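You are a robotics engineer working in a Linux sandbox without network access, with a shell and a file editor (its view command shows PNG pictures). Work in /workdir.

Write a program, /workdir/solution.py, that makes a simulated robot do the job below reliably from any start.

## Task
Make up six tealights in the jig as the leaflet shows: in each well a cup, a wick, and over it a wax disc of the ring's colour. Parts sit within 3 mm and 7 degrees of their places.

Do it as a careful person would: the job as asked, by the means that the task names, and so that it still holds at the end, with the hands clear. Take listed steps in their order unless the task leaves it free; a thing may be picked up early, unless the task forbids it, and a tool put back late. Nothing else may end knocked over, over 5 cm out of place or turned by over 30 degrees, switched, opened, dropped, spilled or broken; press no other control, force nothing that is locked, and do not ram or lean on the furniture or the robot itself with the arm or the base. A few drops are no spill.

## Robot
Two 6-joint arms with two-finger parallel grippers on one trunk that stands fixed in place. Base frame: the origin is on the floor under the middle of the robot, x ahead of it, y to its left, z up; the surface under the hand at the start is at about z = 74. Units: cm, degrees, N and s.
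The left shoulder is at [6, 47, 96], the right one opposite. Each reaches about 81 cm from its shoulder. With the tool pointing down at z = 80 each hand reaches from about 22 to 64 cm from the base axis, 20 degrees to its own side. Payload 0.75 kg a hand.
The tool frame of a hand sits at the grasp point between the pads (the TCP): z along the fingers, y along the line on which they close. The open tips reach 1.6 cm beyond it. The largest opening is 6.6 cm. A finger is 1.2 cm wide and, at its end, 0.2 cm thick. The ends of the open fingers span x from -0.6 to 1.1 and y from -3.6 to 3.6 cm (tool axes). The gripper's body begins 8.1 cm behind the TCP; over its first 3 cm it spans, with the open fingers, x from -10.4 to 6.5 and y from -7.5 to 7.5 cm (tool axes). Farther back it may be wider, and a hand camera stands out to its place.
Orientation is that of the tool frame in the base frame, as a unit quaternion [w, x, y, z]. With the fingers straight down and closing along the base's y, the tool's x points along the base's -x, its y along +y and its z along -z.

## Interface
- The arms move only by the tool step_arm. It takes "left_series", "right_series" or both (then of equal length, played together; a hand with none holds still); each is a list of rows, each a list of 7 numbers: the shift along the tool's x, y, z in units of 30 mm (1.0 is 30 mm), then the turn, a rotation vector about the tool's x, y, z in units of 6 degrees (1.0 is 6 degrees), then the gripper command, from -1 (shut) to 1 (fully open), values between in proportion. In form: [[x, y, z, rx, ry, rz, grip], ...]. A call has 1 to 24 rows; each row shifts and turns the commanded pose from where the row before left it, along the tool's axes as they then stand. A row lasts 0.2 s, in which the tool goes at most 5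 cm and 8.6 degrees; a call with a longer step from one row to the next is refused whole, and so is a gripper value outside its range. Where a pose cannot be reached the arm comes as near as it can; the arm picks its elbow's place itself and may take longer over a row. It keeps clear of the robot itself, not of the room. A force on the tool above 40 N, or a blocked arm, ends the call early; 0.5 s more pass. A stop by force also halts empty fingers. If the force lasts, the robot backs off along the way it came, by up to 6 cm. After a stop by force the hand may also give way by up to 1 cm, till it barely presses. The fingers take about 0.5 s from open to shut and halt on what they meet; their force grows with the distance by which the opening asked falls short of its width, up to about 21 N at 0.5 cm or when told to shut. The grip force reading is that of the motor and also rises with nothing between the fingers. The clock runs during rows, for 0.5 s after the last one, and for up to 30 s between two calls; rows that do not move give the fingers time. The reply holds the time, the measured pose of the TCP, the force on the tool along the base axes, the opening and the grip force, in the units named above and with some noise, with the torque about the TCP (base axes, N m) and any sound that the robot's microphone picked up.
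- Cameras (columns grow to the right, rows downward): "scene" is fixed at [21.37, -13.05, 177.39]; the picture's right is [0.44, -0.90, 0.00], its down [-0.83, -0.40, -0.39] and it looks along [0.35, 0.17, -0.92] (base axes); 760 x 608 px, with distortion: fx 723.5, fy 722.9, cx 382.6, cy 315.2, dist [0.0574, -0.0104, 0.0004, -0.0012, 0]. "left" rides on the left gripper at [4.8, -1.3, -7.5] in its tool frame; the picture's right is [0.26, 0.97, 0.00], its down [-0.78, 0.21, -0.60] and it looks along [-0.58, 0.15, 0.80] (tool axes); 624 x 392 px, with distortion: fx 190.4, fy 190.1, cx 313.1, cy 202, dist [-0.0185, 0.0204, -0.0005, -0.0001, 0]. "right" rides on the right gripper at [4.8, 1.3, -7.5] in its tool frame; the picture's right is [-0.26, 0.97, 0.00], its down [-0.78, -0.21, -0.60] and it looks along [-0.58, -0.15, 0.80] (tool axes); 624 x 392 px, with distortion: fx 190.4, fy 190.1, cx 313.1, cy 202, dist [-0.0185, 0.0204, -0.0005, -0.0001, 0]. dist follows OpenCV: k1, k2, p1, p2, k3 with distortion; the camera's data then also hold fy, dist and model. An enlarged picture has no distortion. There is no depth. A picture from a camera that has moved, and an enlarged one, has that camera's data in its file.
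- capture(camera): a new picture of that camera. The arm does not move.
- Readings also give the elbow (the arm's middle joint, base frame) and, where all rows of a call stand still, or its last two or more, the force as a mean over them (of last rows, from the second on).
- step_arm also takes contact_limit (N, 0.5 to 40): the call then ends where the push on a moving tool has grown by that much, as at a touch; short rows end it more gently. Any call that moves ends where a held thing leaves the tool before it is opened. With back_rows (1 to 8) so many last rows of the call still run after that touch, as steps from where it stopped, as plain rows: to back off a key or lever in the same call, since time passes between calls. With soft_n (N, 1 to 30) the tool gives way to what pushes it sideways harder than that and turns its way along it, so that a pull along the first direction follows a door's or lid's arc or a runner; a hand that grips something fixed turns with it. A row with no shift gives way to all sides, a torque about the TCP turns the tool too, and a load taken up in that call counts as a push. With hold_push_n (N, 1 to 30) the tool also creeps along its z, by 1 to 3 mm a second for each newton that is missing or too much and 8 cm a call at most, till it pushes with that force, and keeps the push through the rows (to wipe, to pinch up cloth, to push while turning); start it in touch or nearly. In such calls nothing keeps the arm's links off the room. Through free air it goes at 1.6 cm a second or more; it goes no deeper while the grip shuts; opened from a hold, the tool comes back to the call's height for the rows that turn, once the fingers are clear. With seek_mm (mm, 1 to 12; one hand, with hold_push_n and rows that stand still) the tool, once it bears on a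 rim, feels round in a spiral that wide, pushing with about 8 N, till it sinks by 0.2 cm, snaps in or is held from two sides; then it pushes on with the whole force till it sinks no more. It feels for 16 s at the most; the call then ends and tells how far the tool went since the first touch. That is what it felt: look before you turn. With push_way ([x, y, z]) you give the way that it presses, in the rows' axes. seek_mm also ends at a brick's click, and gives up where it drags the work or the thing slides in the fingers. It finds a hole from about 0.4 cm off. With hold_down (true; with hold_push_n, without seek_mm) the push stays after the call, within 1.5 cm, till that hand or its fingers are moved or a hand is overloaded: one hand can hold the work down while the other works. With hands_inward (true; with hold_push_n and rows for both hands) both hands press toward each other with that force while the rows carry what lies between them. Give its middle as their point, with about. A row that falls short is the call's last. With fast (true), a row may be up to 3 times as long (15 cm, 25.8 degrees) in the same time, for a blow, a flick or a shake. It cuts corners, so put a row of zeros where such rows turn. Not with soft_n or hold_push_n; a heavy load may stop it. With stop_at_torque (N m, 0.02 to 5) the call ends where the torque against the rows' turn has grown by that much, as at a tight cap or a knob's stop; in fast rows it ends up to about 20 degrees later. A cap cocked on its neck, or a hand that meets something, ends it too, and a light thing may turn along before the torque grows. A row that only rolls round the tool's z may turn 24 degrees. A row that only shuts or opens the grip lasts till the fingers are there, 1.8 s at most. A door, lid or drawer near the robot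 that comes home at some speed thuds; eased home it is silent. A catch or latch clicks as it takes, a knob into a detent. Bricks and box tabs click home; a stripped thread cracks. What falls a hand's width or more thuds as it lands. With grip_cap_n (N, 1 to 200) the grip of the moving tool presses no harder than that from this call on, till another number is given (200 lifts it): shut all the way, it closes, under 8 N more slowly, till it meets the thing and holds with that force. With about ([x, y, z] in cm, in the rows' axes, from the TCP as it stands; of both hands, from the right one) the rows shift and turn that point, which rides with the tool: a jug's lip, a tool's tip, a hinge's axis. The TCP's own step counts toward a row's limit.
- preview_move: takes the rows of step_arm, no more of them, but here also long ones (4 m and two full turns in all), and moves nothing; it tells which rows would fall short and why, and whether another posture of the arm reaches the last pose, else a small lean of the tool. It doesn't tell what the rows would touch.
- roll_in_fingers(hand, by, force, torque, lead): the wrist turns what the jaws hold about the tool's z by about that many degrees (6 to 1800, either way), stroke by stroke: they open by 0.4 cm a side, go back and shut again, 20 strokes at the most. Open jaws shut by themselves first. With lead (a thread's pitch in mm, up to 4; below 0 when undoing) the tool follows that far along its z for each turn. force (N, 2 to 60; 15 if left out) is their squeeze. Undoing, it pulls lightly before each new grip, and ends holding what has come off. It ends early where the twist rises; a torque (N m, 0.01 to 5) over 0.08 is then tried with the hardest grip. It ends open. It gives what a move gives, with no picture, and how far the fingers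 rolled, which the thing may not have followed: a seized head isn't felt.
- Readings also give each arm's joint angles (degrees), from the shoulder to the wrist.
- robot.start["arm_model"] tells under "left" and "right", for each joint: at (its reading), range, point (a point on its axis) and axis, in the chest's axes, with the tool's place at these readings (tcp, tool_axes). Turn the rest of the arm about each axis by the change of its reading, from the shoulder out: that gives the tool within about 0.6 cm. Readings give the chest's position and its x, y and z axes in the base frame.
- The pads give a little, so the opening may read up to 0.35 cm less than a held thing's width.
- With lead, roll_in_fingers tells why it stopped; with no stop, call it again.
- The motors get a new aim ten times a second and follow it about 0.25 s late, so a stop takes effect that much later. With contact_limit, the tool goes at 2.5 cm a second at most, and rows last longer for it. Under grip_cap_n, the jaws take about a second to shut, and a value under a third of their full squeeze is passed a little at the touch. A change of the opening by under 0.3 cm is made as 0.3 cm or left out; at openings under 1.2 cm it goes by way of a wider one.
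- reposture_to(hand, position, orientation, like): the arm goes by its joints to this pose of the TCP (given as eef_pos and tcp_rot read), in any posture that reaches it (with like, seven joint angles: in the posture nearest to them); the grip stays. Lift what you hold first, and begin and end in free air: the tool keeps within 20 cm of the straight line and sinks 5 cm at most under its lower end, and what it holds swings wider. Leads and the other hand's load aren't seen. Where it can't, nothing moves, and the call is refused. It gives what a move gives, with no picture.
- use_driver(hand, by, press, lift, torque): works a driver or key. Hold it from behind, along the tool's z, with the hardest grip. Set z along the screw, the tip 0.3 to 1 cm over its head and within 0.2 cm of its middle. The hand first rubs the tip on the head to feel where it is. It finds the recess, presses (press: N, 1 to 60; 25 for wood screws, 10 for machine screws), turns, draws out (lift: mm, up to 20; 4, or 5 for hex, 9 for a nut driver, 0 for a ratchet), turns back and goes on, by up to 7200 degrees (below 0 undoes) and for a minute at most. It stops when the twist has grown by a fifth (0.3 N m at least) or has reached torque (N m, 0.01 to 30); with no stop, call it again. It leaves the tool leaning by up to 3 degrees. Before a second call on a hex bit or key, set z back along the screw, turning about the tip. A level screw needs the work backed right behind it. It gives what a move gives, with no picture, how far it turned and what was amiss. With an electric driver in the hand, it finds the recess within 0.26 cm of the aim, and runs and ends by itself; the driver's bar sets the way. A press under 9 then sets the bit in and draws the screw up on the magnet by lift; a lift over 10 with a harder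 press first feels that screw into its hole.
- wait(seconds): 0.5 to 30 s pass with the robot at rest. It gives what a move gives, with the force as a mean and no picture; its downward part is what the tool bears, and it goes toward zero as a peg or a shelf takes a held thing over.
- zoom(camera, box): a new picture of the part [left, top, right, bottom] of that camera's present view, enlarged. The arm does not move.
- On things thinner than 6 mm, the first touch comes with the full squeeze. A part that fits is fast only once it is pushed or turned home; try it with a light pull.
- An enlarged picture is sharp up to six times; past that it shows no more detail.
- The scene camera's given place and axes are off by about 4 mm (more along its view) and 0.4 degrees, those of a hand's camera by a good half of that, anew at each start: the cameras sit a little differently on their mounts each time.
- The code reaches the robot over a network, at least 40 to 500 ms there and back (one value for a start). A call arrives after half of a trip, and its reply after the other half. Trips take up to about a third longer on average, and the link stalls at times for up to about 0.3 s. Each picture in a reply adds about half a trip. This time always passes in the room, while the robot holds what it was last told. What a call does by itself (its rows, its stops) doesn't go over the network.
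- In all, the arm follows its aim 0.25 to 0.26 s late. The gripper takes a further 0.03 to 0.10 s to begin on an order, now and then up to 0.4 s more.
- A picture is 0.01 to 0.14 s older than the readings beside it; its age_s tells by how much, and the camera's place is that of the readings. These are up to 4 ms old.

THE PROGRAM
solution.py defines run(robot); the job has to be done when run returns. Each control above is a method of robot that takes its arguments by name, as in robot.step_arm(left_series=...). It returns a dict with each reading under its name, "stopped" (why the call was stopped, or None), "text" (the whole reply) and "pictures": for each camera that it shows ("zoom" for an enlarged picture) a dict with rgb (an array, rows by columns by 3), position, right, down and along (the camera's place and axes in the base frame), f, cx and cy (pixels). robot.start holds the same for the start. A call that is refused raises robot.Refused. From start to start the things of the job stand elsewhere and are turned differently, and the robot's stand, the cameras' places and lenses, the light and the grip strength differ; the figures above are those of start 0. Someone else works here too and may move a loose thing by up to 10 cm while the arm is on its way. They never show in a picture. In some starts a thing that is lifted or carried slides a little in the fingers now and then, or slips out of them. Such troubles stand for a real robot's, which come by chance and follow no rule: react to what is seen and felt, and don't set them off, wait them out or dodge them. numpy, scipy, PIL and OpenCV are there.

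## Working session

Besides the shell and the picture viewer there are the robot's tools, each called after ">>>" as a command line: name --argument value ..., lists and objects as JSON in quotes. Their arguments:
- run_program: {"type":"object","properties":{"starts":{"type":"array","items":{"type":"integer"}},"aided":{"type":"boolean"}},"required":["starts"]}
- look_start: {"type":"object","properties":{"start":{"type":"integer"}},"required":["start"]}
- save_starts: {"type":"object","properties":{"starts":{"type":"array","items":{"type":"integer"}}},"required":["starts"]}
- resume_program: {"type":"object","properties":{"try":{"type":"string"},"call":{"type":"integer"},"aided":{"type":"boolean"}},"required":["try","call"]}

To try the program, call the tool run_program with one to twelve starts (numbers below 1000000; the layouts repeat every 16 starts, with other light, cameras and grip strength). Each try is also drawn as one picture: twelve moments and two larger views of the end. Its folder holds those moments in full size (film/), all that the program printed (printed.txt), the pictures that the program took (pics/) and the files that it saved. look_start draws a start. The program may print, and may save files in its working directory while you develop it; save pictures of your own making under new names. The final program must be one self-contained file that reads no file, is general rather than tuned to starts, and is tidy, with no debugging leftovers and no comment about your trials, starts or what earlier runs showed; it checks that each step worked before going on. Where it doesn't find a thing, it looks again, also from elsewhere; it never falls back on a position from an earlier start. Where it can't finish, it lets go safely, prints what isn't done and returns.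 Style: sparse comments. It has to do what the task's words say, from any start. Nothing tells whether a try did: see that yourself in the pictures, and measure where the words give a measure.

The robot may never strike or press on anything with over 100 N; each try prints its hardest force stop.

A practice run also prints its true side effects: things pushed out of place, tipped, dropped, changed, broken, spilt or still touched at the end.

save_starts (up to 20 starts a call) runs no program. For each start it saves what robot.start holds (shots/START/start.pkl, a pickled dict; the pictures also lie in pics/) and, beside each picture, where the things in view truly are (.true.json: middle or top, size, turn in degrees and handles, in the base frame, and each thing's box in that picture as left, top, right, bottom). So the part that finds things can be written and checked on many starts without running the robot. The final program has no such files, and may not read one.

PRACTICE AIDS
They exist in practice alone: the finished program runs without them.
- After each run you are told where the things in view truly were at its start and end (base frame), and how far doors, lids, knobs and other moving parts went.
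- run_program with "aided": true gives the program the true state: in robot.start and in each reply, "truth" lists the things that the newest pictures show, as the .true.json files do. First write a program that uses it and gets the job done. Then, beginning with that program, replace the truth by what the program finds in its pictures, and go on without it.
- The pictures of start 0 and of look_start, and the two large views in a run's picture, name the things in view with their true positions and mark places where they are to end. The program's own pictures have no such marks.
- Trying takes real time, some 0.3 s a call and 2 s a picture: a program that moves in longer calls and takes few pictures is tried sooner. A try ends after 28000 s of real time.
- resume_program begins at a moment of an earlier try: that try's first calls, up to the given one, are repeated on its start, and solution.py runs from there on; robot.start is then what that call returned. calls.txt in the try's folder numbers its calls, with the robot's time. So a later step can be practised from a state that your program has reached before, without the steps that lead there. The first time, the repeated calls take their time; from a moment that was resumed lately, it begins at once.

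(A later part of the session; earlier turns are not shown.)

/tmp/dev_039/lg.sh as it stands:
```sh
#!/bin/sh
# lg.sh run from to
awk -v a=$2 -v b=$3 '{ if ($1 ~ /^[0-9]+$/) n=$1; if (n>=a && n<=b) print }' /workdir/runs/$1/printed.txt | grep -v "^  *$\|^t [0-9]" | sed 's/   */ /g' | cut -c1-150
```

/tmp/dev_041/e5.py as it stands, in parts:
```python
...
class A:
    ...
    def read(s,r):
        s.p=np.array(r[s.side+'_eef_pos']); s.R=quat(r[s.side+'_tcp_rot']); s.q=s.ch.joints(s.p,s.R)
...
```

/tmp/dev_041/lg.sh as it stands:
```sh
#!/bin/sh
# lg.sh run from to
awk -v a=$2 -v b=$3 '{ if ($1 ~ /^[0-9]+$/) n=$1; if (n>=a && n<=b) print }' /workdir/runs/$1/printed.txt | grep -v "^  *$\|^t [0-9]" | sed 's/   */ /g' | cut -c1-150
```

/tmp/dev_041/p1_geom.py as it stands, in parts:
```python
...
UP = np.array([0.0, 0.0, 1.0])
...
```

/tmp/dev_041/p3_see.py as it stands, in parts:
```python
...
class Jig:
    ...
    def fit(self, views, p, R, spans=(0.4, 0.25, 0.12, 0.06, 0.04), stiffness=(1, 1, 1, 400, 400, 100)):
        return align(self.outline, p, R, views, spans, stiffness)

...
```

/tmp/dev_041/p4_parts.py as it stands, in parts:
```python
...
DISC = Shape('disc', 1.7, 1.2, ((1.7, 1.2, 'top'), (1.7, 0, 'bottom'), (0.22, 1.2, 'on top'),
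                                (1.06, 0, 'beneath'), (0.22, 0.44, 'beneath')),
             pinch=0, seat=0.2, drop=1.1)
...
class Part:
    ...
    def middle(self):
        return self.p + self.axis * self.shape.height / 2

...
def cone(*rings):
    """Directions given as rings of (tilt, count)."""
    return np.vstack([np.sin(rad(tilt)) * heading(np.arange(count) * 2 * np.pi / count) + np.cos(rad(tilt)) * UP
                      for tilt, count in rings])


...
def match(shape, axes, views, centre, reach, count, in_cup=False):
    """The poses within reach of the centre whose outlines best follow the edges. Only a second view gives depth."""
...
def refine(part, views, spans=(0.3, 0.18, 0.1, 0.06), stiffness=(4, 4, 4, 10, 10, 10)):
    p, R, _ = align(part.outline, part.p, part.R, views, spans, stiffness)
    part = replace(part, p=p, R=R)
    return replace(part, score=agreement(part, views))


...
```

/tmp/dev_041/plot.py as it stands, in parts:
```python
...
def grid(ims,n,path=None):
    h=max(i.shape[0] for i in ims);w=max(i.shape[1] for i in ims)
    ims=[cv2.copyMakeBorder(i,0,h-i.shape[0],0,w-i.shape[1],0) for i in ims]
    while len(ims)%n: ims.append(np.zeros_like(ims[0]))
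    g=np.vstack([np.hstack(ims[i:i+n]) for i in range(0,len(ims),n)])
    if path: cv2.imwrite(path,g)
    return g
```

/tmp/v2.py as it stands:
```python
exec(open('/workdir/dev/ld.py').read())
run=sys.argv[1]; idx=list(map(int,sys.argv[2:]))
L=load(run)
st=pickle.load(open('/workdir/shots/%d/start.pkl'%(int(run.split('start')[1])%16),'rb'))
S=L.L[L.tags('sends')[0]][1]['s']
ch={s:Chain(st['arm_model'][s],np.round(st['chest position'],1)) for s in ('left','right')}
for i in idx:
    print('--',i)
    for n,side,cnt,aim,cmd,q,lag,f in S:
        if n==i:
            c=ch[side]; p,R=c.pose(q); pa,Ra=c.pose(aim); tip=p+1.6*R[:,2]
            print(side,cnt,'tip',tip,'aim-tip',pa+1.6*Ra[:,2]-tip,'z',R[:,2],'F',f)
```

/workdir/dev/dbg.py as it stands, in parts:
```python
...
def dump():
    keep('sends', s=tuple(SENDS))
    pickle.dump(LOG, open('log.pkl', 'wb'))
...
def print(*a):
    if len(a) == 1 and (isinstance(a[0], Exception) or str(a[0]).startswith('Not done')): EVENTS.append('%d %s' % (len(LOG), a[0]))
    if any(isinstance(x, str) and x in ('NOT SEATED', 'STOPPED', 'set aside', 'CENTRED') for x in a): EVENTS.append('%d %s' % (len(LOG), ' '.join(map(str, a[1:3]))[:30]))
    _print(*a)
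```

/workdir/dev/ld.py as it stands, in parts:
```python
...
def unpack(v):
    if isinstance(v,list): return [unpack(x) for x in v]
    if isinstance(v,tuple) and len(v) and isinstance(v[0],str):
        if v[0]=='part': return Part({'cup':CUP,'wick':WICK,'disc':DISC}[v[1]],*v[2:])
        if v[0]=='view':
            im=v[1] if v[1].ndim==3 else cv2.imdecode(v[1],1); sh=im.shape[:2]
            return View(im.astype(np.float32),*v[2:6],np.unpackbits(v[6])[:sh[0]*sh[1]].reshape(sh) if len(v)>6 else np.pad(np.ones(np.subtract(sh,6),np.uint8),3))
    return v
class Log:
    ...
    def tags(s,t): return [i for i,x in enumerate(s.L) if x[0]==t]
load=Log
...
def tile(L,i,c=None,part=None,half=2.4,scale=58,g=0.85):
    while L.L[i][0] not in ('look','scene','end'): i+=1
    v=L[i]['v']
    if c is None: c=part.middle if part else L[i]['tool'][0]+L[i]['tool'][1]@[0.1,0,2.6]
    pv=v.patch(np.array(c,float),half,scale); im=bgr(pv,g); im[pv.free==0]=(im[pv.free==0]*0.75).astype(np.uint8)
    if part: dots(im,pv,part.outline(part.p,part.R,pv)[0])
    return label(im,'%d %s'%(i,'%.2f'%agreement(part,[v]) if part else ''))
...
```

View /tmp/a.png

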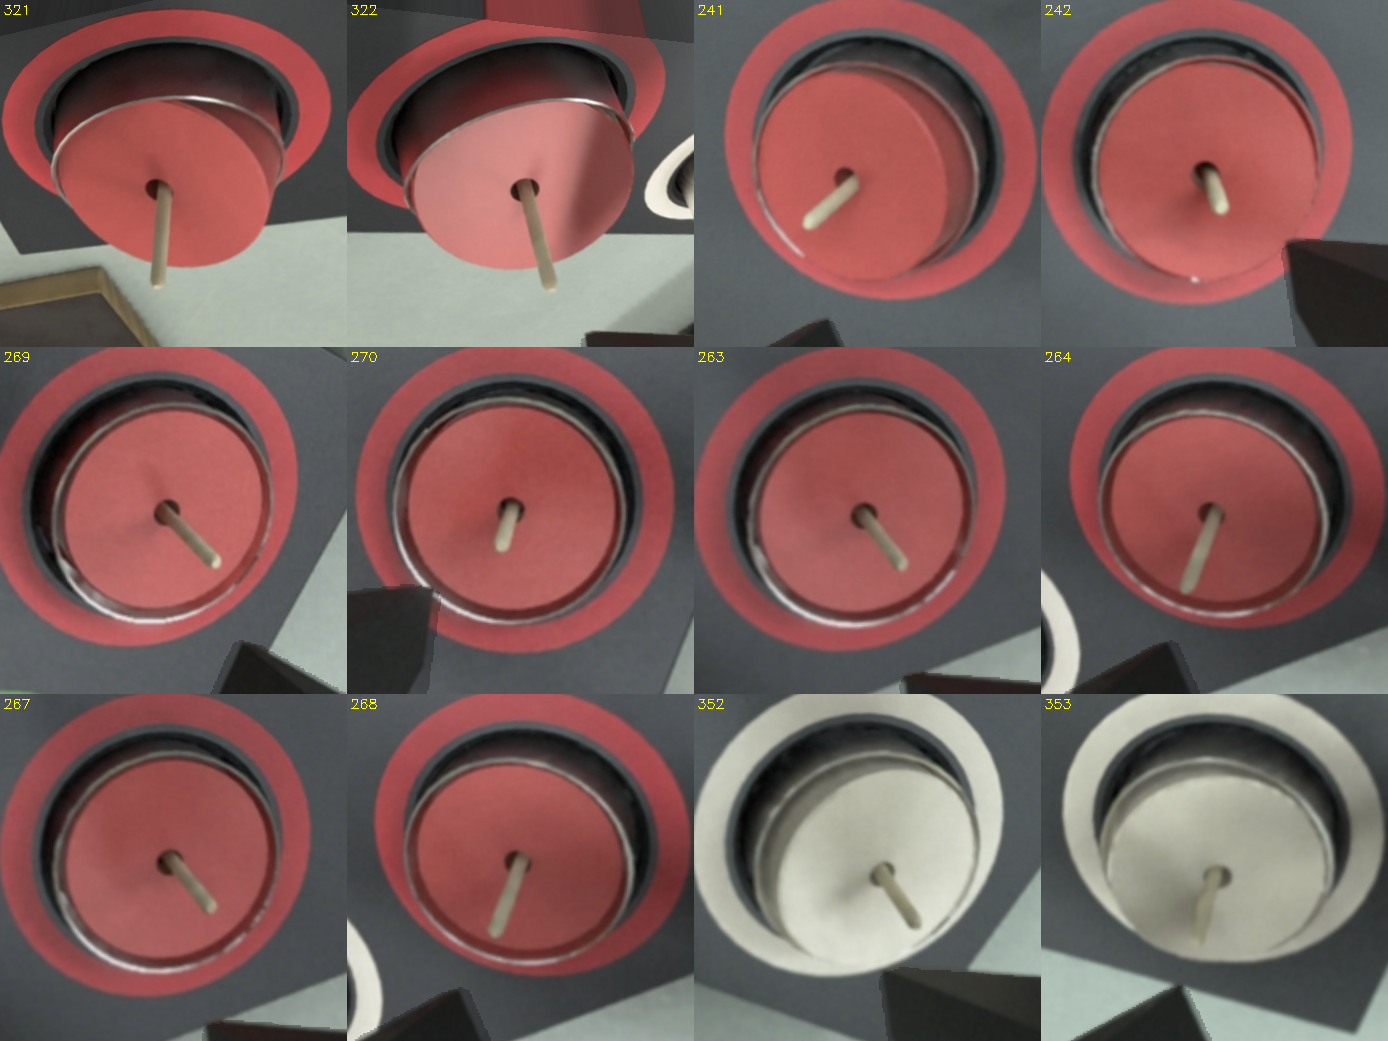

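```bash
cd /workdir; ls runs/044_start68 runs/041_start54; ls -d runs/03[6-9]* runs/04* | tr '\n' ' '; for f in dev/p?_*.py; do diff /tmp/dev_039/$(basename $f) $f; done | cut -c1-170 | grep -i -n "disc\|station\|settle\|SQUEEZE"; grep -c CENTRED runs/03[4-9]*/printed.txt | grep -v ":0"
```

```text
runs/041_start54:
calls.txt
film
film.png
log.pkl
pics
printed.txt
solution.py

runs/044_start68:
calls.txt
film
film.png
log.pkl
pics
printed.txt
solution.py
runs/036_start19 runs/036_start20 runs/036_start25 runs/036_start27 runs/037_start17 runs/037_start18 runs/037_start22 runs/037_start23 runs/037_start24 runs/037_start37 runs/038_start37 runs/039_start16 runs/039_start26 runs/039_start28 runs/039_start29 runs/039_start30 runs/039_start31 runs/040_start32 runs/040_start33 runs/040_start34 runs/040_start36 runs/040_start38 runs/040_start39 runs/040_start40 runs/040_start41 runs/040_start43 runs/040_start44 runs/040_start51 runs/040_start53 runs/041_start45 runs/041_start46 runs/041_start47 runs/041_start52 runs/041_start54 runs/041_start57 runs/041_start58 runs/041_start60 runs/041_start67 runs/041_start69 runs/042_start3 runs/042_start44 runs/042_start45 runs/042_start57 runs/042_start58 runs/042_start6 runs/042_start69 runs/042_start8 runs/043_start44 runs/043_start45 runs/043_start57 runs/043_start58 runs/043_start69 runs/043_start8 runs/044_start48 runs/044_start49 runs/044_start50 runs/044_start55 runs/044_start56 runs/044_start59 runs/044_start61 runs/044_start62 runs/044_start63 runs/044_start68 runs/044_start73 runs/044_start83 142:>             if self.held and (self.held.shape is not DISC or arm.width > 0.5):
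runs/037_start37/printed.txt:6
```

```bash
cd /workdir; python3 /tmp/v2.py 044_start68 322 410 447; python3 /tmp/v2.py 044_start50 321;  python3 /tmp/v2.py 044_start63 241 352
```

```text
-- 322
right 9 tip [35.48 -3.58 79.94] aim-tip [-0.1   0.03  0.02] z [-0.04  0.02 -1.  ] F [2.0, 2.9, 3.4]
right 2 tip [35.33 -3.62 79.93] aim-tip [0.05 0.07 0.01] z [-0.04  0.02 -1.  ] F [-2.6, -4.0, -1.8]
right 2 tip [35.42 -3.47 79.98] aim-tip [-0.04 -0.08 -0.05] z [-0.04  0.02 -1.  ] F [0.1, 0.6, -0.9]
right 2 tip [35.4  -3.54 80.  ] aim-tip [-0.03 -0.01 -0.02] z [-0.04  0.02 -1.  ] F [-2.4, -2.5, -2.2]
right 6 tip [35.39 -3.6  79.04] aim-tip [0.   0.05 0.07] z [-0.04  0.02 -1.  ] F [-0.3, -0.6, 2.8]
right 6 tip [35.37 -3.62 77.91] aim-tip [0.   0.04 0.  ] z [-0.04  0.02 -1.  ] F [0.1, -0.4, 3.0]
right 5 tip [35.47 -3.41 77.5 ] aim-tip [-0.09 -0.17 -0.18] z [-0.03  0.02 -1.  ] F [-6.1, -9.5, 2.7]
right 2 tip [35.46 -3.43 77.47] aim-tip [-0.12 -0.16 -0.14] z [-0.03  0.02 -1.  ] F [4.7, 7.1, -0.9]
right 2 tip [35.25 -3.69 77.18] aim-tip [0.1  0.1  0.14] z [-0.04  0.02 -1.  ] F [3.4, 4.6, -1.5]
right 2 tip [35.53 -3.42 77.62] aim-tip [-0.15 -0.15 -0.31] z [-0.04  0.02 -1.  ] F [-6.5, -7.2, -1.7]
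right 1 tip [35.56 -3.4  77.64] aim-tip [-0.02 -0.02 -0.02] z [-0.03  0.02 -1.  ] F [-3.1, -3.8, -2.3]
right 2 tip [35.57 -3.39 77.66] aim-tip [-0.03 -0.03 -0.04] z [-0.03  0.02 -1.  ] F [1.9, 1.7, -0.9]
right 8 tip [35.44 -3.23 80.24] aim-tip [ 0.07 -0.16 -0.11] z [-0.03  0.03 -1.  ] F [-0.9, -1.0, -5.6]
right 5 tip [39.63 -4.01 82.18] aim-tip [-0.09 -0.14 -0.03] z [-0.04  0.02 -1.  ] F [-11.2, -12.3, 0.1]
-- 410
right 9 tip [28.48  2.14 79.82] aim-tip [-0.01  0.16  0.16] z [-0.02  0.27 -0.96] F [1.1, -0.9, 2.3]
right 2 tip [28.34  2.31 79.94] aim-tip [0.13 0.   0.02] z [-0.02  0.28 -0.96] F [-2.2, -4.5, -2.9]
right 2 tip [28.5   2.36 80.05] aim-tip [-0.03 -0.05 -0.07] z [-0.02  0.28 -0.96] F [-4.3, -6.5, -2.1]
right 2 tip [28.44  2.27 79.95] aim-tip [0.04 0.04 0.05] z [-0.02  0.28 -0.96] F [4.1, 8.6, -1.2]
right 2 tip [28.42  2.37 80.05] aim-tip [ 0.04 -0.06 -0.05] z [-0.02  0.28 -0.96] F [-3.5, -6.0, -2.2]
right 2 tip [28.44  2.24 79.99] aim-tip [0.03 0.07 0.03] z [-0.02  0.28 -0.96] F [2.9, 8.2, -0.9]
right 2 tip [28.42  2.25 79.99] aim-tip [0.05 0.06 0.02] z [-0.02  0.28 -0.96] F [-1.4, -0.8, -1.1]
right 2 tip [28.56  2.39 80.02] aim-tip [-0.09 -0.08 -0.02] z [-0.02  0.29 -0.96] F [2.8, 3.7, -0.8]
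right 2 tip [28.49  2.31 79.99] aim-tip [-0.   -0.01  0.01] z [-0.02  0.28 -0.96] F [-0.4, 0.0, -0.4]
right 6 tip [28.36  2.32 79.01] aim-tip [ 0.14 -0.02  0.14] z [-0.02  0.28 -0.96] F [1.9, 2.9, 3.4]
right 6 tip [28.46  2.19 77.9 ] aim-tip [0.02 0.06 0.05] z [-0.02  0.28 -0.96] F [1.5, 2.2, 4.8]
right 2 tip [28.36  2.23 77.95] aim-tip [0.12 0.02 0.  ] z [-0.02  0.29 -0.96] F [-2.7, -6.4, -1.5]
right 2 tip [28.46  2.27 77.95] aim-tip [ 0.03 -0.01  0.01] z [-0.02  0.29 -0.96] F [1.0, 2.7, -1.8]
right 5 tip [28.48  2.22 77.43] aim-tip [ 0.02  0.03 -0.01] z [-0.02  0.29 -0.96] F [0.0, 2.3, 6.5]
right 2 tip [28.43  2.07 77.18] aim-tip [0.05 0.15 0.25] z [-0.02  0.28 -0.96] F [-0.8, -1.2, 2.5]
right 8 tip [28.49  2.4  80.02] aim-tip [-0.07 -0.18 -0.1 ] z [-0.02  0.29 -0.96] F [-1.0, -1.8, -5.4]
right 5 tip [33.5   2.93 79.74] aim-tip [-0.06 -0.02  0.23] z [-0.03  0.29 -0.96] F [-8.4, -11.4, 2.2]
-- 447
right 9 tip [34.64  3.01 79.94] aim-tip [ 0.09 -0.01  0.05] z [ 0.04  0.13 -0.99] F [1.1, 0.4, 3.3]
right 2 tip [34.71  3.07 79.93] aim-tip [ 0.01 -0.08  0.04] z [ 0.04  0.13 -0.99] F [-3.4, -7.5, -1.9]
right 2 tip [34.84  3.07 80.  ] aim-tip [-0.11 -0.08 -0.01] z [ 0.04  0.13 -0.99] F [-2.2, -3.3, -2.0]
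right 2 tip [34.7   2.96 80.05] aim-tip [ 0.03  0.03 -0.06] z [ 0.04  0.13 -0.99] F [2.6, 2.9, -1.1]
right 6 tip [34.8   2.92 79.12] aim-tip [-0.06  0.07  0.02] z [ 0.04  0.12 -0.99] F [-1.0, -1.2, 2.9]
right 6 tip [34.97  2.93 78.03] aim-tip [-0.14 -0.   -0.09] z [ 0.04  0.13 -0.99] F [1.1, 3.2, 3.5]
right 2 tip [34.82  2.9  77.98] aim-tip [ 0.01  0.03 -0.02] z [ 0.03  0.12 -0.99] F [-1.6, -3.8, -1.2]
right 5 tip [34.87  3.02 77.43] aim-tip [-0.03 -0.09 -0.14] z [ 0.04  0.12 -0.99] F [-4.0, -8.0, 2.1]
right 2 tip [34.8   2.92 77.21] aim-tip [0.03 0.02 0.07] z [ 0.03  0.12 -0.99] F [2.0, 3.0, 3.0]
right 2 tip [34.79  2.91 77.18] aim-tip [0.01 0.01 0.03] z [ 0.03  0.12 -0.99] F [-1.7, -3.2, 2.3]
right 8 tip [34.7   3.   79.81] aim-tip [ 0.06 -0.07 -0.1 ] z [ 0.03  0.12 -0.99] F [0.5, -1.0, -5.2]
right 5 tip [38.66  1.62 81.58] aim-tip [-0.05 -0.02  0.15] z [ 0.03  0.12 -0.99] F [-9.2, -13.6, 0.4]
-- 321
right 9 tip [36.95  6.69 79.98] aim-tip [ 0.   -0.11 -0.04] z [-0.31  0.71 -0.64] F [-7.2, -7.6, 3.3]
right 2 tip [36.82  6.58 79.93] aim-tip [ 0.13 -0.    0.01] z [-0.31  0.7  -0.64] F [1.5, 3.5, -0.1]
right 2 tip [37.08  6.55 79.97] aim-tip [-0.13  0.03 -0.06] z [-0.31  0.71 -0.64] F [-5.5, -5.3, 0.0]
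right 2 tip [37.    6.65 79.99] aim-tip [-0.04 -0.07 -0.05] z [-0.31  0.71 -0.63] F [3.5, 3.7, -1.1]
right 2 tip [36.92  6.54 79.91] aim-tip [0.02 0.05 0.02] z [-0.31  0.7  -0.64] F [-1.6, -0.7, -1.0]
right 2 tip [36.98  6.62 80.02] aim-tip [-0.03 -0.05 -0.06] z [-0.31  0.71 -0.64] F [-2.7, -1.2, -1.1]
right 2 tip [36.97  6.64 80.06] aim-tip [-0.03 -0.06 -0.11] z [-0.31  0.71 -0.64] F [5.0, 5.9, -2.0]
right 2 tip [37.14  6.65 79.95] aim-tip [-0.2  -0.08 -0.02] z [-0.3   0.71 -0.64] F [6.3, 5.8, -1.1]
right 2 tip [36.84  6.63 79.96] aim-tip [ 0.1  -0.04 -0.03] z [-0.31  0.71 -0.63] F [-6.0, -7.0, 3.6]
right 2 tip [37.    6.55 79.85] aim-tip [-0.06  0.02  0.11] z [-0.31  0.71 -0.63] F [-1.4, -1.3, -0.9]
right 2 tip [36.99  6.55 79.88] aim-tip [-0.04  0.02  0.07] z [-0.31  0.71 -0.63] F [-0.4, 1.5, -2.2]
right 2 tip [36.82  6.63 80.04] aim-tip [ 0.12 -0.05 -0.11] z [-0.32  0.71 -0.62] F [-1.9, -0.6, -0.7]
right 2 tip [36.96  6.6  79.92] aim-tip [-0.02 -0.03  0.03] z [-0.32  0.71 -0.63] F [-6.9, -5.9, 2.4]
right 6 tip [37.23  6.8  79.45] aim-tip [-0.3  -0.21 -0.34] z [-0.31  0.72 -0.62] F [-0.4, -0.1, 3.3]
right 2 tip [36.98  6.56 79.07] aim-tip [ 0.01 -0.01 -0.01] z [-0.31  0.71 -0.63] F [4.9, 4.5, -1.6]
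right 6 tip [36.86  6.65 77.86] aim-tip [ 0.09 -0.09  0.06] z [-0.32  0.72 -0.62] F [-7.5, -7.9, 3.8]
right 2 tip [36.94  6.65 78.  ] aim-tip [ 0.01 -0.09 -0.07] z [-0.32  0.72 -0.62] F [-5.6, -4.7, -0.9]
right 2 tip [36.95  6.48 77.8 ] aim-tip [0.   0.08 0.11] z [-0.32  0.71 -0.62] F [2.5, 3.4, -1.4]
right 2 tip [37.06  6.55 77.87] aim-tip [-0.11  0.02  0.04] z [-0.31  0.72 -0.62] F [0.7, -0.5, -1.2]
right 2 tip [36.97  6.63 77.99] aim-tip [-0.02 -0.06 -0.05] z [-0.32  0.72 -0.62] F [4.6, 3.1, -2.0]
right 2 tip [36.98  6.53 77.93] aim-tip [-0.03  0.03 -0.01] z [-0.32  0.72 -0.62] F [2.4, 3.0, -1.8]
right 5 tip [37.03  6.74 77.82] aim-tip [-0.09 -0.17 -0.3 ] z [-0.31  0.73 -0.61] F [-8.5, -9.1, 5.2]
right 2 tip [36.89  6.61 77.55] aim-tip [ 0.04 -0.04 -0.03] z [-0.32  0.73 -0.61] F [7.9, 6.9, -0.2]
right 2 tip [36.84  6.49 77.35] aim-tip [0.05 0.13 0.21] z [-0.32  0.72 -0.61] F [-0.5, -0.3, -1.0]
right 8 tip [37.11  6.53 80.08] aim-tip [-0.19  0.04 -0.07] z [-0.31  0.73 -0.61] F [9.2, 9.2, -7.0]
right 5 tip [32.8   6.13 82.07] aim-tip [-0.02  0.    0.01] z [-0.31  0.73 -0.61] F [8.2, 9.5, -5.1]
-- 241
right 9 tip [27.2   2.08 79.53] aim-tip [-0.03  0.12 -0.07] z [ 0.07 -0.04 -1.  ] F [0.9, 3.2, 2.7]
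right 2 tip [27.05  2.14 79.35] aim-tip [0.12 0.06 0.11] z [ 0.07 -0.05 -1.  ] F [-2.8, -7.7, 0.9]
right 2 tip [27.13  2.3  79.54] aim-tip [ 0.04 -0.09 -0.1 ] z [ 0.07 -0.04 -1.  ] F [-1.1, -1.6, -1.5]
right 2 tip [27.16  2.06 79.34] aim-tip [-0.    0.14  0.14] z [ 0.07 -0.05 -1.  ] F [3.4, 11.1, -0.1]
right 2 tip [27.14  2.2  79.48] aim-tip [ 0.03 -0.   -0.03] z [ 0.07 -0.05 -1.  ] F [-1.9, -4.3, -2.1]
right 6 tip [27.25  2.14 78.67] aim-tip [-0.09  0.06 -0.06] z [ 0.07 -0.05 -1.  ] F [1.2, 3.2, 2.7]
right 7 tip [27.01  2.12 77.4 ] aim-tip [0.09 0.12 0.02] z [ 0.07 -0.05 -1.  ] F [1.5, 3.9, 3.6]
right 2 tip [27.13  2.14 77.4 ] aim-tip [-0.03  0.09  0.03] z [ 0.07 -0.05 -1.  ] F [-1.5, -4.1, -2.2]
right 2 tip [27.15  2.29 77.44] aim-tip [-0.06 -0.06 -0.04] z [ 0.07 -0.04 -1.  ] F [-0.2, 0.5, -1.3]
right 2 tip [27.09  2.27 77.44] aim-tip [-0.   -0.03 -0.  ] z [ 0.07 -0.04 -1.  ] F [2.2, 4.7, -1.9]
right 5 tip [27.12  2.12 76.95] aim-tip [-0.04  0.12  0.03] z [ 0.06 -0.04 -1.  ] F [0.6, 1.5, 3.7]
right 2 tip [27.15  2.33 77.03] aim-tip [-0.07 -0.1  -0.05] z [ 0.06 -0.04 -1.  ] F [-1.9, -7.5, -1.7]
right 2 tip [27.14  2.43 77.15] aim-tip [ 0.01 -0.11 -0.12] z [ 0.07 -0.03 -1.  ] F [-1.8, -3.1, -1.7]
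right 8 tip [27.09  2.35 79.51] aim-tip [ 0.09 -0.03  0.01] z [ 0.07 -0.04 -1.  ] F [0.4, -1.5, -4.6]
right 5 tip [26.39  6.4  81.57] aim-tip [-0.09 -0.02 -0.09] z [ 0.07 -0.04 -1.  ] F [-5.1, -18.2, -0.1]
-- 352
right 9 tip [39.6   6.48 79.68] aim-tip [-0.04  0.07 -0.04] z [ 0.19  0.17 -0.97] F [3.2, 2.9, 3.4]
right 2 tip [39.55  6.53 79.47] aim-tip [0.01 0.02 0.17] z [ 0.19  0.17 -0.97] F [-8.5, -13.9, 1.2]
right 2 tip [39.45  6.58 79.57] aim-tip [ 0.11 -0.02  0.07] z [ 0.19  0.17 -0.97] F [-2.4, -4.4, -1.9]
right 2 tip [39.55  6.64 79.79] aim-tip [ 0.02 -0.09 -0.17] z [ 0.19  0.17 -0.97] F [-6.1, -9.0, -1.8]
right 2 tip [39.48  6.26 79.3 ] aim-tip [0.09 0.29 0.33] z [ 0.19  0.16 -0.97] F [-5.7, -9.1, 0.4]
right 2 tip [39.39  6.66 79.68] aim-tip [ 0.17 -0.12 -0.02] z [ 0.19  0.17 -0.97] F [-4.8, -9.3, -3.4]
right 2 tip [39.6   6.51 79.77] aim-tip [-0.03  0.04 -0.09] z [ 0.19  0.17 -0.97] F [-5.6, -9.8, -1.6]
right 2 tip [39.57  6.44 79.42] aim-tip [0.   0.11 0.21] z [ 0.19  0.16 -0.97] F [-7.9, -13.1, 1.8]
right 2 tip [39.6   6.55 80.07] aim-tip [-0.02 -0.   -0.44] z [ 0.19  0.16 -0.97] F [-7.7, -12.7, -0.8]
right 2 tip [39.64  6.66 79.7 ] aim-tip [-0.05 -0.11 -0.07] z [ 0.19  0.16 -0.97] F [-7.7, -11.5, 1.5]
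right 2 tip [39.65  6.69 79.67] aim-tip [-0.07 -0.14 -0.04] z [ 0.19  0.17 -0.97] F [7.1, 12.2, -0.9]
right 2 tip [39.57  6.54 79.65] aim-tip [ 0.    0.02 -0.01] z [ 0.19  0.16 -0.97] F [-3.6, -6.0, -1.8]
right 6 tip [39.54  6.51 78.75] aim-tip [0.04 0.05 0.04] z [ 0.19  0.16 -0.97] F [0.2, 0.9, 3.3]
right 6 tip [39.5   6.67 77.64] aim-tip [ 0.01 -0.06 -0.05] z [ 0.18  0.15 -0.97] F [-8.9, -14.9, 2.3]
right 2 tip [39.55  6.55 77.61] aim-tip [-0.03  0.07 -0.02] z [ 0.18  0.15 -0.97] F [-2.6, -3.8, -0.5]
right 2 tip [39.48  6.71 77.84] aim-tip [ 0.05 -0.11 -0.22] z [ 0.18  0.16 -0.97] F [1.5, 1.8, -0.7]
right 2 tip [39.45  6.62 77.41] aim-tip [ 0.07 -0.02  0.19] z [ 0.18  0.15 -0.97] F [-9.8, -16.8, 1.7]
right 2 tip [39.62  6.83 77.85] aim-tip [-0.08 -0.23 -0.26] z [ 0.18  0.15 -0.97] F [7.3, 12.7, -0.5]
right 2 tip [39.52  6.5  77.56] aim-tip [ 0.01  0.12 -0.  ] z [ 0.17  0.14 -0.97] F [-2.5, -3.8, -0.8]
right 2 tip [39.67  6.76 77.86] aim-tip [-0.13 -0.16 -0.27] z [ 0.18  0.15 -0.97] F [-5.3, -8.4, 0.8]
right 2 tip [39.53  6.6  77.86] aim-tip [ 0.    0.01 -0.26] z [ 0.17  0.15 -0.97] F [-5.0, -9.2, 0.3]
right 2 tip [39.65  6.68 77.76] aim-tip [-0.1  -0.08 -0.17] z [ 0.17  0.15 -0.97] F [-6.0, -10.5, 2.0]
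right 2 tip [39.45  6.44 77.39] aim-tip [0.09 0.16 0.21] z [ 0.17  0.14 -0.98] F [7.5, 10.9, -0.9]
right 2 tip [39.49  6.52 77.48] aim-tip [0.05 0.08 0.13] z [ 0.17  0.14 -0.97] F [-5.1, -9.4, -0.9]
right 2 tip [39.52  6.57 77.6 ] aim-tip [ 0.02  0.03 -0.  ] z [ 0.17  0.14 -0.97] F [-5.9, -10.5, -1.4]
right 5 tip [39.79  6.87 77.56] aim-tip [-0.25 -0.27 -0.54] z [ 0.18  0.16 -0.97] F [2.4, 3.4, 2.8]
right 2 tip [39.45  6.62 76.97] aim-tip [ 0.07 -0.01  0.05] z [ 0.17  0.15 -0.97] F [9.3, 14.1, 7.3]
right 2 tip [39.31  6.61 76.91] aim-tip [0.14 0.01 0.05] z [ 0.17  0.15 -0.97] F [1.8, 2.9, 2.3]
right 8 tip [39.28  6.65 79.4 ] aim-tip [ 0.2  -0.04  0.06] z [ 0.17  0.14 -0.97] F [-0.5, -1.3, -5.0]
right 5 tip [43.33  5.31 79.33] aim-tip [ 0.06 -0.    0.1 ] z [ 0.17  0.15 -0.97] F [-12.0, -17.7, -0.4]
```

```bash
cd /workdir; python3 /tmp/v2.py 044_start68 474; grep -n "" runs/044_start68/calls.txt | tail -n +1 | awk 'NR==1{print}' | cut -c1-200; ls runs/044_start68/film; sh dev/lg.sh 044_start68 475 530 | head -30; cat > /tmp/w3.py <<'E'
exec(open('/workdir/dev/ld.py').read())
L=load('044_start68')
ims=[tile(L,470,[27.9,2.95,77],None,half=2.8,scale=62),tile(L,471,[27.9,2.95,77],None,half=2.8,scale=62),tile(L,475,[27.9,2.95,76],None,half=5.6,scale=31)]
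k=[i for i in L.tags('look') if i>475 and L[i]['side']=='left'][0]
t=L[k]['tool']; ims.append(tile(L,k,t[0]+t[1]@[0,0,1],None,half=5.6,scale=31))
grid(ims,4,'/tmp/a.png')
E
python3 /tmp/w3.py
```

```text
-- 474
left 6 tip [28.17  3.08 79.65] aim-tip [ 0.13 -0.    0.05] z [ 0.01  0.01 -1.  ] F [-5.6, 9.6, 1.2]
left 4 tip [28.31  3.03 78.98] aim-tip [-0.01  0.05  0.02] z [ 0.01  0.01 -1.  ] F [0.4, -1.6, 2.6]
left 6 tip [28.33  3.01 77.5 ] aim-tip [-0.02  0.08  0.1 ] z [ 0.01  0.01 -1.  ] F [0.8, -1.8, 3.0]
left 2 tip [28.29  3.14 77.13] aim-tip [-0.02 -0.03  0.08] z [ 0.01  0.01 -1.  ] F [-2.4, 3.8, 2.9]
left 2 tip [28.42  3.03 77.36] aim-tip [-0.1   0.07 -0.16] z [ 0.01  0.01 -1.  ] F [-3.1, 6.5, -1.4]
left 2 tip [28.31  3.13 77.08] aim-tip [ 0.   -0.03  0.12] z [ 0.    0.02 -1.  ] F [-2.0, 4.2, 1.8]
left 2 tip [28.33  3.1  77.18] aim-tip [-0.01  0.01  0.02] z [ 0.    0.02 -1.  ] F [-1.5, 1.8, -0.9]
left 2 tip [28.36  2.96 77.34] aim-tip [-0.03  0.14 -0.16] z [ 0.    0.02 -1.  ] F [1.1, -2.3, 1.2]
left 8 tip [28.33  3.02 78.47] aim-tip [0. 0. 0.] z [ 0.01  0.01 -1.  ] F [0.2, -1.5, 0.0]
left 6 tip [28.52  2.55 82.  ] aim-tip [-0.2   0.45 -1.03] z [ 0.01 -0.01 -1.  ] F [0.3, -0.2, -5.0]
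left 26 tip [14.95 26.89 96.5 ] aim-tip [-0.    0.01 -0.09] z [ 0. -0. -1.] F [4.0, -6.2, -0.9]
1:1 0.8 s reposture_to
00_0s.png
01_78s.png
02_144s.png
03_290s.png
04_561s.png
05_771s.png
06_1051s.png
07_1304s.png
08_1783s.png
09_2442s.png
10_2708s.png
11_3026s.png
 494 2074 survey [34.8 0.45 76.2 ] 6.30 [0, 0, 0] [0, 0, 1]
a disc is not in sight
```

View /tmp/a.png

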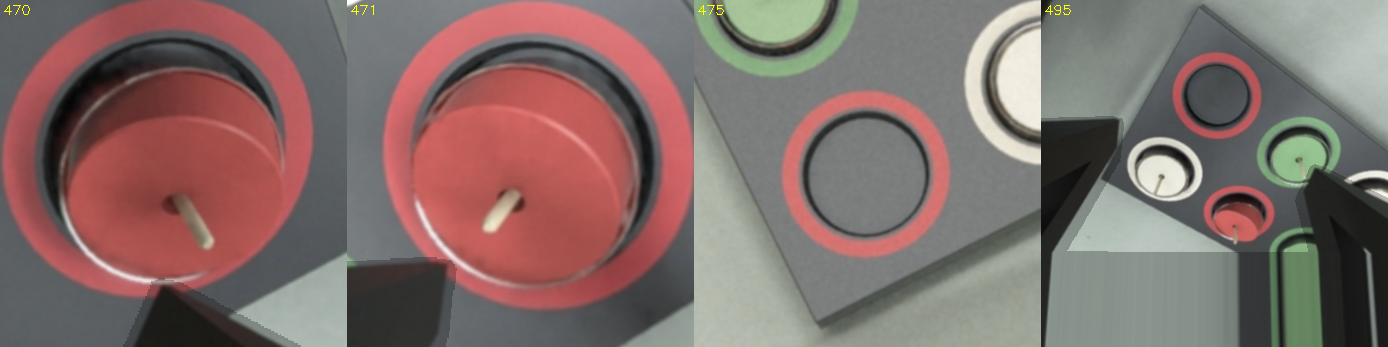

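```bash
cd /workdir; ls runs/044_start68/pics | sed -n '395,420p' | tr '\n' ' '; awk '$2>2055 && $2<2085' runs/044_start68/calls.txt | cut -c1-120; python3 - <<'E'
from PIL import Image
ims=[Image.open('/workdir/runs/044_start68/film/'+n) for n in ('09_2442s.png','11_3026s.png')]
print(ims[0].size)
W=Image.new('RGB',(ims[0].width*2,ims[0].height))
for k,i in enumerate(ims): W.paste(i,(k*i.width,0))
W.thumbnail((1500,900)); W.save('/tmp/a.png')
E
```

```text
1426_zoom.json 1426_zoom.png 1428_zoom.json 1428_zoom.png 142_zoom.json 142_zoom.png 1430_zoom.json 1430_zoom.png 1432_zoom.json 1432_zoom.png 1434_zoom.json 1434_zoom.png 1436_zoom.json 1436_zoom.png 1438_zoom.json 1438_zoom.png 1440_zoom.json 1440_zoom.png 1442_zoom.json 1442_zoom.png 1444_zoom.json 1444_zoom.png 1446_zoom.json 1446_zoom.png 1448_zoom.json 1448_zoom.png 1174 2055.9 s step_arm
1175 2056.9 s step_arm
1176 2058.0 s step_arm
1177 2059.1 s step_arm
1178 2060.9 s step_arm
1179 2063.5 s step_arm
1180 2065.4 s step_arm
1181 2066.3 s reposture_to
1182 2070.0 s step_arm
1183 2073.4 s step_arm
1184 2074.3 s reposture_to
1185 2074.4 s zoom
1186 2074.8 s zoom
1187 2075.1 s zoom
1188 2077.3 s zoom
1189 2079.6 s zoom
1190 2082.3 s zoom
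(640, 400)
```

View /tmp/a.png

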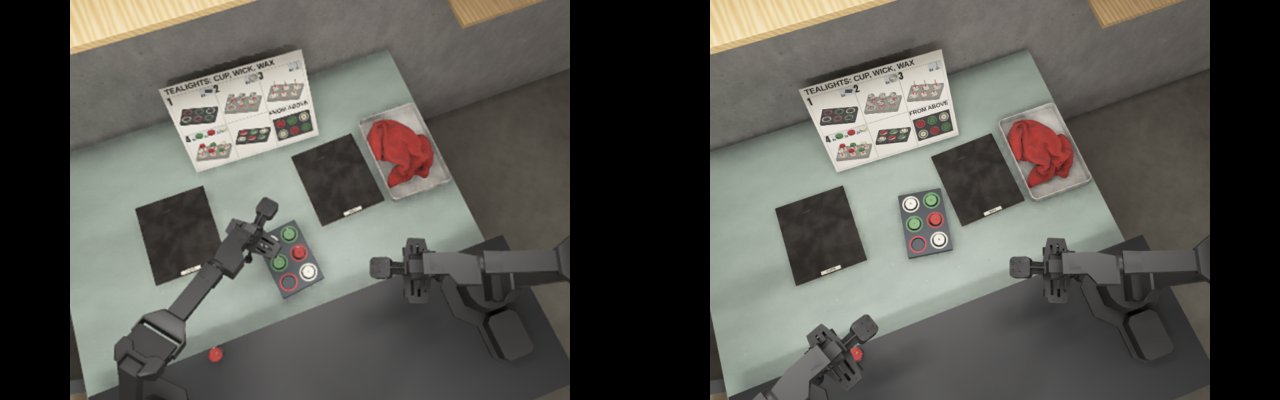

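```bash
cd /workdir; cat > /tmp/w4.py <<'E'
exec(open('/workdir/dev/ld.py').read())
import re,os
out=[]
runs=sorted(glob.glob('/workdir/runs/039_*')+glob.glob('/workdir/runs/040_*')+glob.glob('/workdir/runs/041_*')+glob.glob('/workdir/runs/044_*'))
for r in runs:
    run=os.path.basename(r); L=Log.__new__(Log); L.L=pickle.load(open(r+'/log.pkl','rb'))
    for line in open(r+'/printed.txt'):
        m=re.match(r'\s*(\d+)\s+\d+ (NOT )?SEATED (\d) <.disc.*off \[(.*)\]',line)
        if not m: continue
        i=int(m[1]); fit=L[i]['part']; off=np.array(m[4].split(),float)
        seat=Part(DISC,fit.middle-off-0.6*UP,np.eye(3))
        views=[L.L[i-2][1],L.L[i-1][1]]
        out.append((run,i,m[2] is None,seat.p,fit.score,views))
pickle.dump(out,open('/tmp/claims.pkl','wb')); print(len(out))
E
python3 /tmp/w4.py; cat > /tmp/w5.py <<'E'
exec(open('/workdir/dev/ld.py').read())
C=pickle.load(open('/tmp/claims.pkl','rb'))
def vw(d):
    v=unpack(d['v']); v.tool=d['tool']; return v
res=[]
t0=time.time()
for run,i,ok,sp,sc,views in C:
    views=[vw(d) for d in views]; seat=Part(DISC,sp,np.eye(3))
    spans=(0.2,0.15,0.1,0.06)
    ups=[refine(replace(seat,p=sp+d),views,spans,(4,4,4,1e5,1e5,10)) for d in ([0,0,-0.05],[.12,0,-.05],[-.12,0,-.05],[0,.12,-.05],[0,-.12,-.05])]
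    ups=[u for u in ups if abs(u.p[2]-sp[2])<0.25]
    up=max(ups,key=lambda f:f.score) if ups else replace(seat,score=0)
    g=match(DISC,cone((0,1),(10,8),(22,12)),views,seat.middle+0.6*UP,1.0,4)
    ts=[refine(x,views,spans,(4,4,4,10,10,10)) for x in g]
    ts=[t for t in ts if t.middle[2]>seat.middle[2]+0.25]
    t=max(ts,key=lambda f:f.score) if ts else replace(seat,score=0)
    res.append((run,i,ok,sc,up.score,up.middle-seat.middle,t.score,t.tilt,t.middle-seat.middle))
print(time.time()-t0)
pickle.dump(res,open('/tmp/res.pkl','wb'))
for r in res:
    if not r[2] or r[4]<0.55 or r[6]>r[4]-0.12: print(r[0],r[1],r[2],'%.2f up %.2f'%r[3:5],r[5],'tilt %.2f %.0f'%r[6:8],r[8])
E
python3 /tmp/w5.py
```

```text
265
57.85043001174927
039_start16 413 True 0.44 up 0.68 [-0.07  0.04 -0.03] tilt 0.58 20 [-0.11 -0.11  0.6 ]
039_start26 327 True 0.49 up 0.75 [ 0.   -0.11 -0.07] tilt 0.64 22 [-0.08 -0.21  0.63]
039_start29 308 True 0.27 up 0.74 [-0.02  0.08 -0.09] tilt 0.62 21 [-0.13 -0.07  0.63]
039_start30 305 True 0.40 up 0.67 [ 0.01  0.1  -0.1 ] tilt 0.63 20 [-0.01 -0.06  0.59]
039_start31 292 True 0.45 up 0.70 [-0.06 -0.12 -0.06] tilt 0.61 21 [-0.3  -0.44  0.55]
040_start38 357 True 0.47 up 0.53 [ 0.06 -0.08 -0.05] tilt 0.33 21 [-0.59 -0.01  0.38]
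040_start39 288 True 0.44 up 0.69 [ 0.01  0.06 -0.11] tilt 0.62 19 [-0.16 -0.06  0.6 ]
040_start43 401 True 0.54 up 0.74 [ 0.03 -0.02 -0.07] tilt 0.65 22 [-0.15 -0.34  0.78]
040_start53 356 True 0.46 up 0.59 [ 0.07  0.   -0.02] tilt 0.56 15 [-0.11 -0.15  0.52]
040_start53 372 True 0.49 up 0.48 [ 0.06 -0.06 -0.04] tilt 0.00 0 [0. 0. 0.]
041_start46 238 False 0.20 up 0.70 [ 0.06  0.02 -0.13] tilt 0.00 0 [0. 0. 0.]
041_start46 274 True 0.53 up 0.78 [ 0.09  0.04 -0.14] tilt 0.67 20 [-0.02 -0.04  0.54]
041_start47 323 True 0.52 up 0.66 [-0.11 -0.02 -0.09] tilt 0.55 15 [-0.32 -0.31  0.52]
041_start54 265 False 0.20 up 0.79 [-0.09 -0.07 -0.09] tilt 0.00 0 [0. 0. 0.]
041_start54 269 False -0.00 up 0.78 [-0.07 -0.06 -0.11] tilt 0.00 0 [0. 0. 0.]
041_start57 369 True 0.32 up 0.73 [-0.02  0.02 -0.11] tilt 0.64 20 [-0.16 -0.16  0.67]
041_start60 342 True 0.59 up 0.71 [-0.04  0.04 -0.07] tilt 0.59 16 [-0.29 -0.2   0.71]
044_start50 323 False 0.01 up 0.38 [ 0.03 -0.29  0.16] tilt 0.65 24 [-0.01 -0.05  0.58]
044_start50 327 False -0.05 up 0.31 [ 0.17 -0.11  0.08] tilt 0.57 21 [ 0.02 -0.08  0.58]
044_start50 331 False -0.04 up 0.32 [ 0.16 -0.1   0.07] tilt 0.57 21 [ 0.   -0.07  0.57]
044_start50 351 False 0.05 up 0.51 [-0.09  0.04  0.06] tilt 0.67 20 [ 0.11 -0.06  0.56]
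044_start50 355 False 0.05 up 0.52 [-0.08  0.03  0.08] tilt 0.70 22 [ 0.13 -0.08  0.57]
044_start50 359 False 0.06 up 0.51 [-0.03 -0.05  0.07] tilt 0.69 20 [ 0.13 -0.13  0.5 ]
044_start50 363 False 0.04 up 0.53 [-0.04  0.06  0.13] tilt 0.65 22 [ 0.1  -0.05  0.65]
044_start50 367 False 0.00 up 0.53 [ 0.02  0.05 -0.01] tilt 0.69 23 [ 0.1  -0.12  0.67]
044_start50 371 False 0.01 up 0.57 [-0.08  0.11  0.2 ] tilt 0.66 22 [-0.   -0.07  0.65]
044_start55 286 True 0.52 up 0.76 [ 0.16  0.11 -0.03] tilt 0.72 22 [0.32 0.19 0.26]
044_start61 296 True 0.35 up 0.74 [ 0.03  0.08 -0.11] tilt 0.63 19 [-0.11 -0.12  0.65]
044_start62 265 True 0.38 up 0.70 [ 0.15  0.01 -0.07] tilt 0.62 20 [ 0.13 -0.09  0.39]
044_start63 243 False 0.21 up 0.62 [ 0.01 -0.04  0.24] tilt 0.72 11 [-0.01 -0.05  0.51]
044_start63 247 False 0.24 up 0.65 [ 0.01 -0.08  0.24] tilt 0.74 12 [ 0.   -0.09  0.4 ]
044_start63 251 False 0.18 up 0.62 [ 0.1  -0.08  0.2 ] tilt 0.72 9 [ 0.03 -0.1   0.51]
044_start63 255 False 0.08 up 0.53 [-0.06  0.08  0.19] tilt 0.74 12 [ 0.12 -0.04  0.47]
044_start63 259 False 0.03 up 0.44 [-0.02  0.14 -0.03] tilt 0.76 12 [-0.03 -0.02  0.48]
044_start63 263 False 0.00 up 0.42 [ 0.01 -0.23 -0.13] tilt 0.74 9 [ 0.08 -0.42  0.47]
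044_start63 267 False 0.06 up 0.43 [ 0.07 -0.05  0.1 ] tilt 0.77 10 [ 0.08 -0.33  0.37]
044_start63 271 False -0.08 up 0.69 [-0.01 -0.26  0.18] tilt 0.72 17 [ 0.16 -0.36  0.27]
044_start63 354 False -0.03 up 0.44 [-0.14  0.01  0.  ] tilt 0.75 10 [0.06 0.12 0.42]
044_start68 324 False 0.06 up 0.63 [-0.16 -0.18  0.22] tilt 0.70 11 [-0.07 -0.2   0.46]
044_start68 328 False 0.11 up 0.51 [-0.2  -0.11  0.05] tilt 0.71 13 [-0.06 -0.17  0.55]
044_start68 332 False 0.04 up 0.51 [-0.22 -0.12 -0.02] tilt 0.72 9 [-0.09 -0.23  0.55]
044_start68 336 True 0.32 up 0.51 [-0.09 -0.17  0.13] tilt 0.69 17 [-0.04 -0.2   0.62]
044_start68 352 True 0.61 up 0.74 [ 0.09 -0.09 -0.07] tilt 0.63 15 [-0.29 -0.51  0.94]
044_start68 412 False -0.03 up 0.44 [-0.03 -0.2   0.07] tilt 0.75 18 [-0.04  0.01  0.62]
044_start68 452 False 0.05 up 0.50 [ 0.06 -0.05  0.21] tilt 0.73 15 [-0.09  0.07  0.74]
044_start68 456 False 0.15 up 0.50 [0.01 0.07 0.21] tilt 0.74 16 [-0.04  0.09  0.71]
044_start68 460 False 0.09 up 0.50 [-0.    0.1   0.12] tilt 0.72 17 [-0.09  0.14  0.68]
044_start68 464 False -0.04 up 0.45 [ 0.02 -0.05  0.09] tilt 0.71 20 [-0.09  0.05  0.67]
044_start68 468 False 0.02 up 0.48 [ 0.03 -0.2   0.04] tilt 0.72 20 [-0.04 -0.02  0.63]
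044_start68 472 False 0.08 up 0.51 [ 0.01 -0.16  0.03] tilt 0.71 21 [-0.05  0.03  0.66]
044_start73 390 False 0.19 up 0.71 [-0.04 -0.18 -0.06] tilt 0.00 0 [0. 0. 0.]
044_start83 374 True 0.43 up 0.77 [ 0.04  0.04 -0.08] tilt 0.67 14 [-0.02 -0.06  0.33]
```

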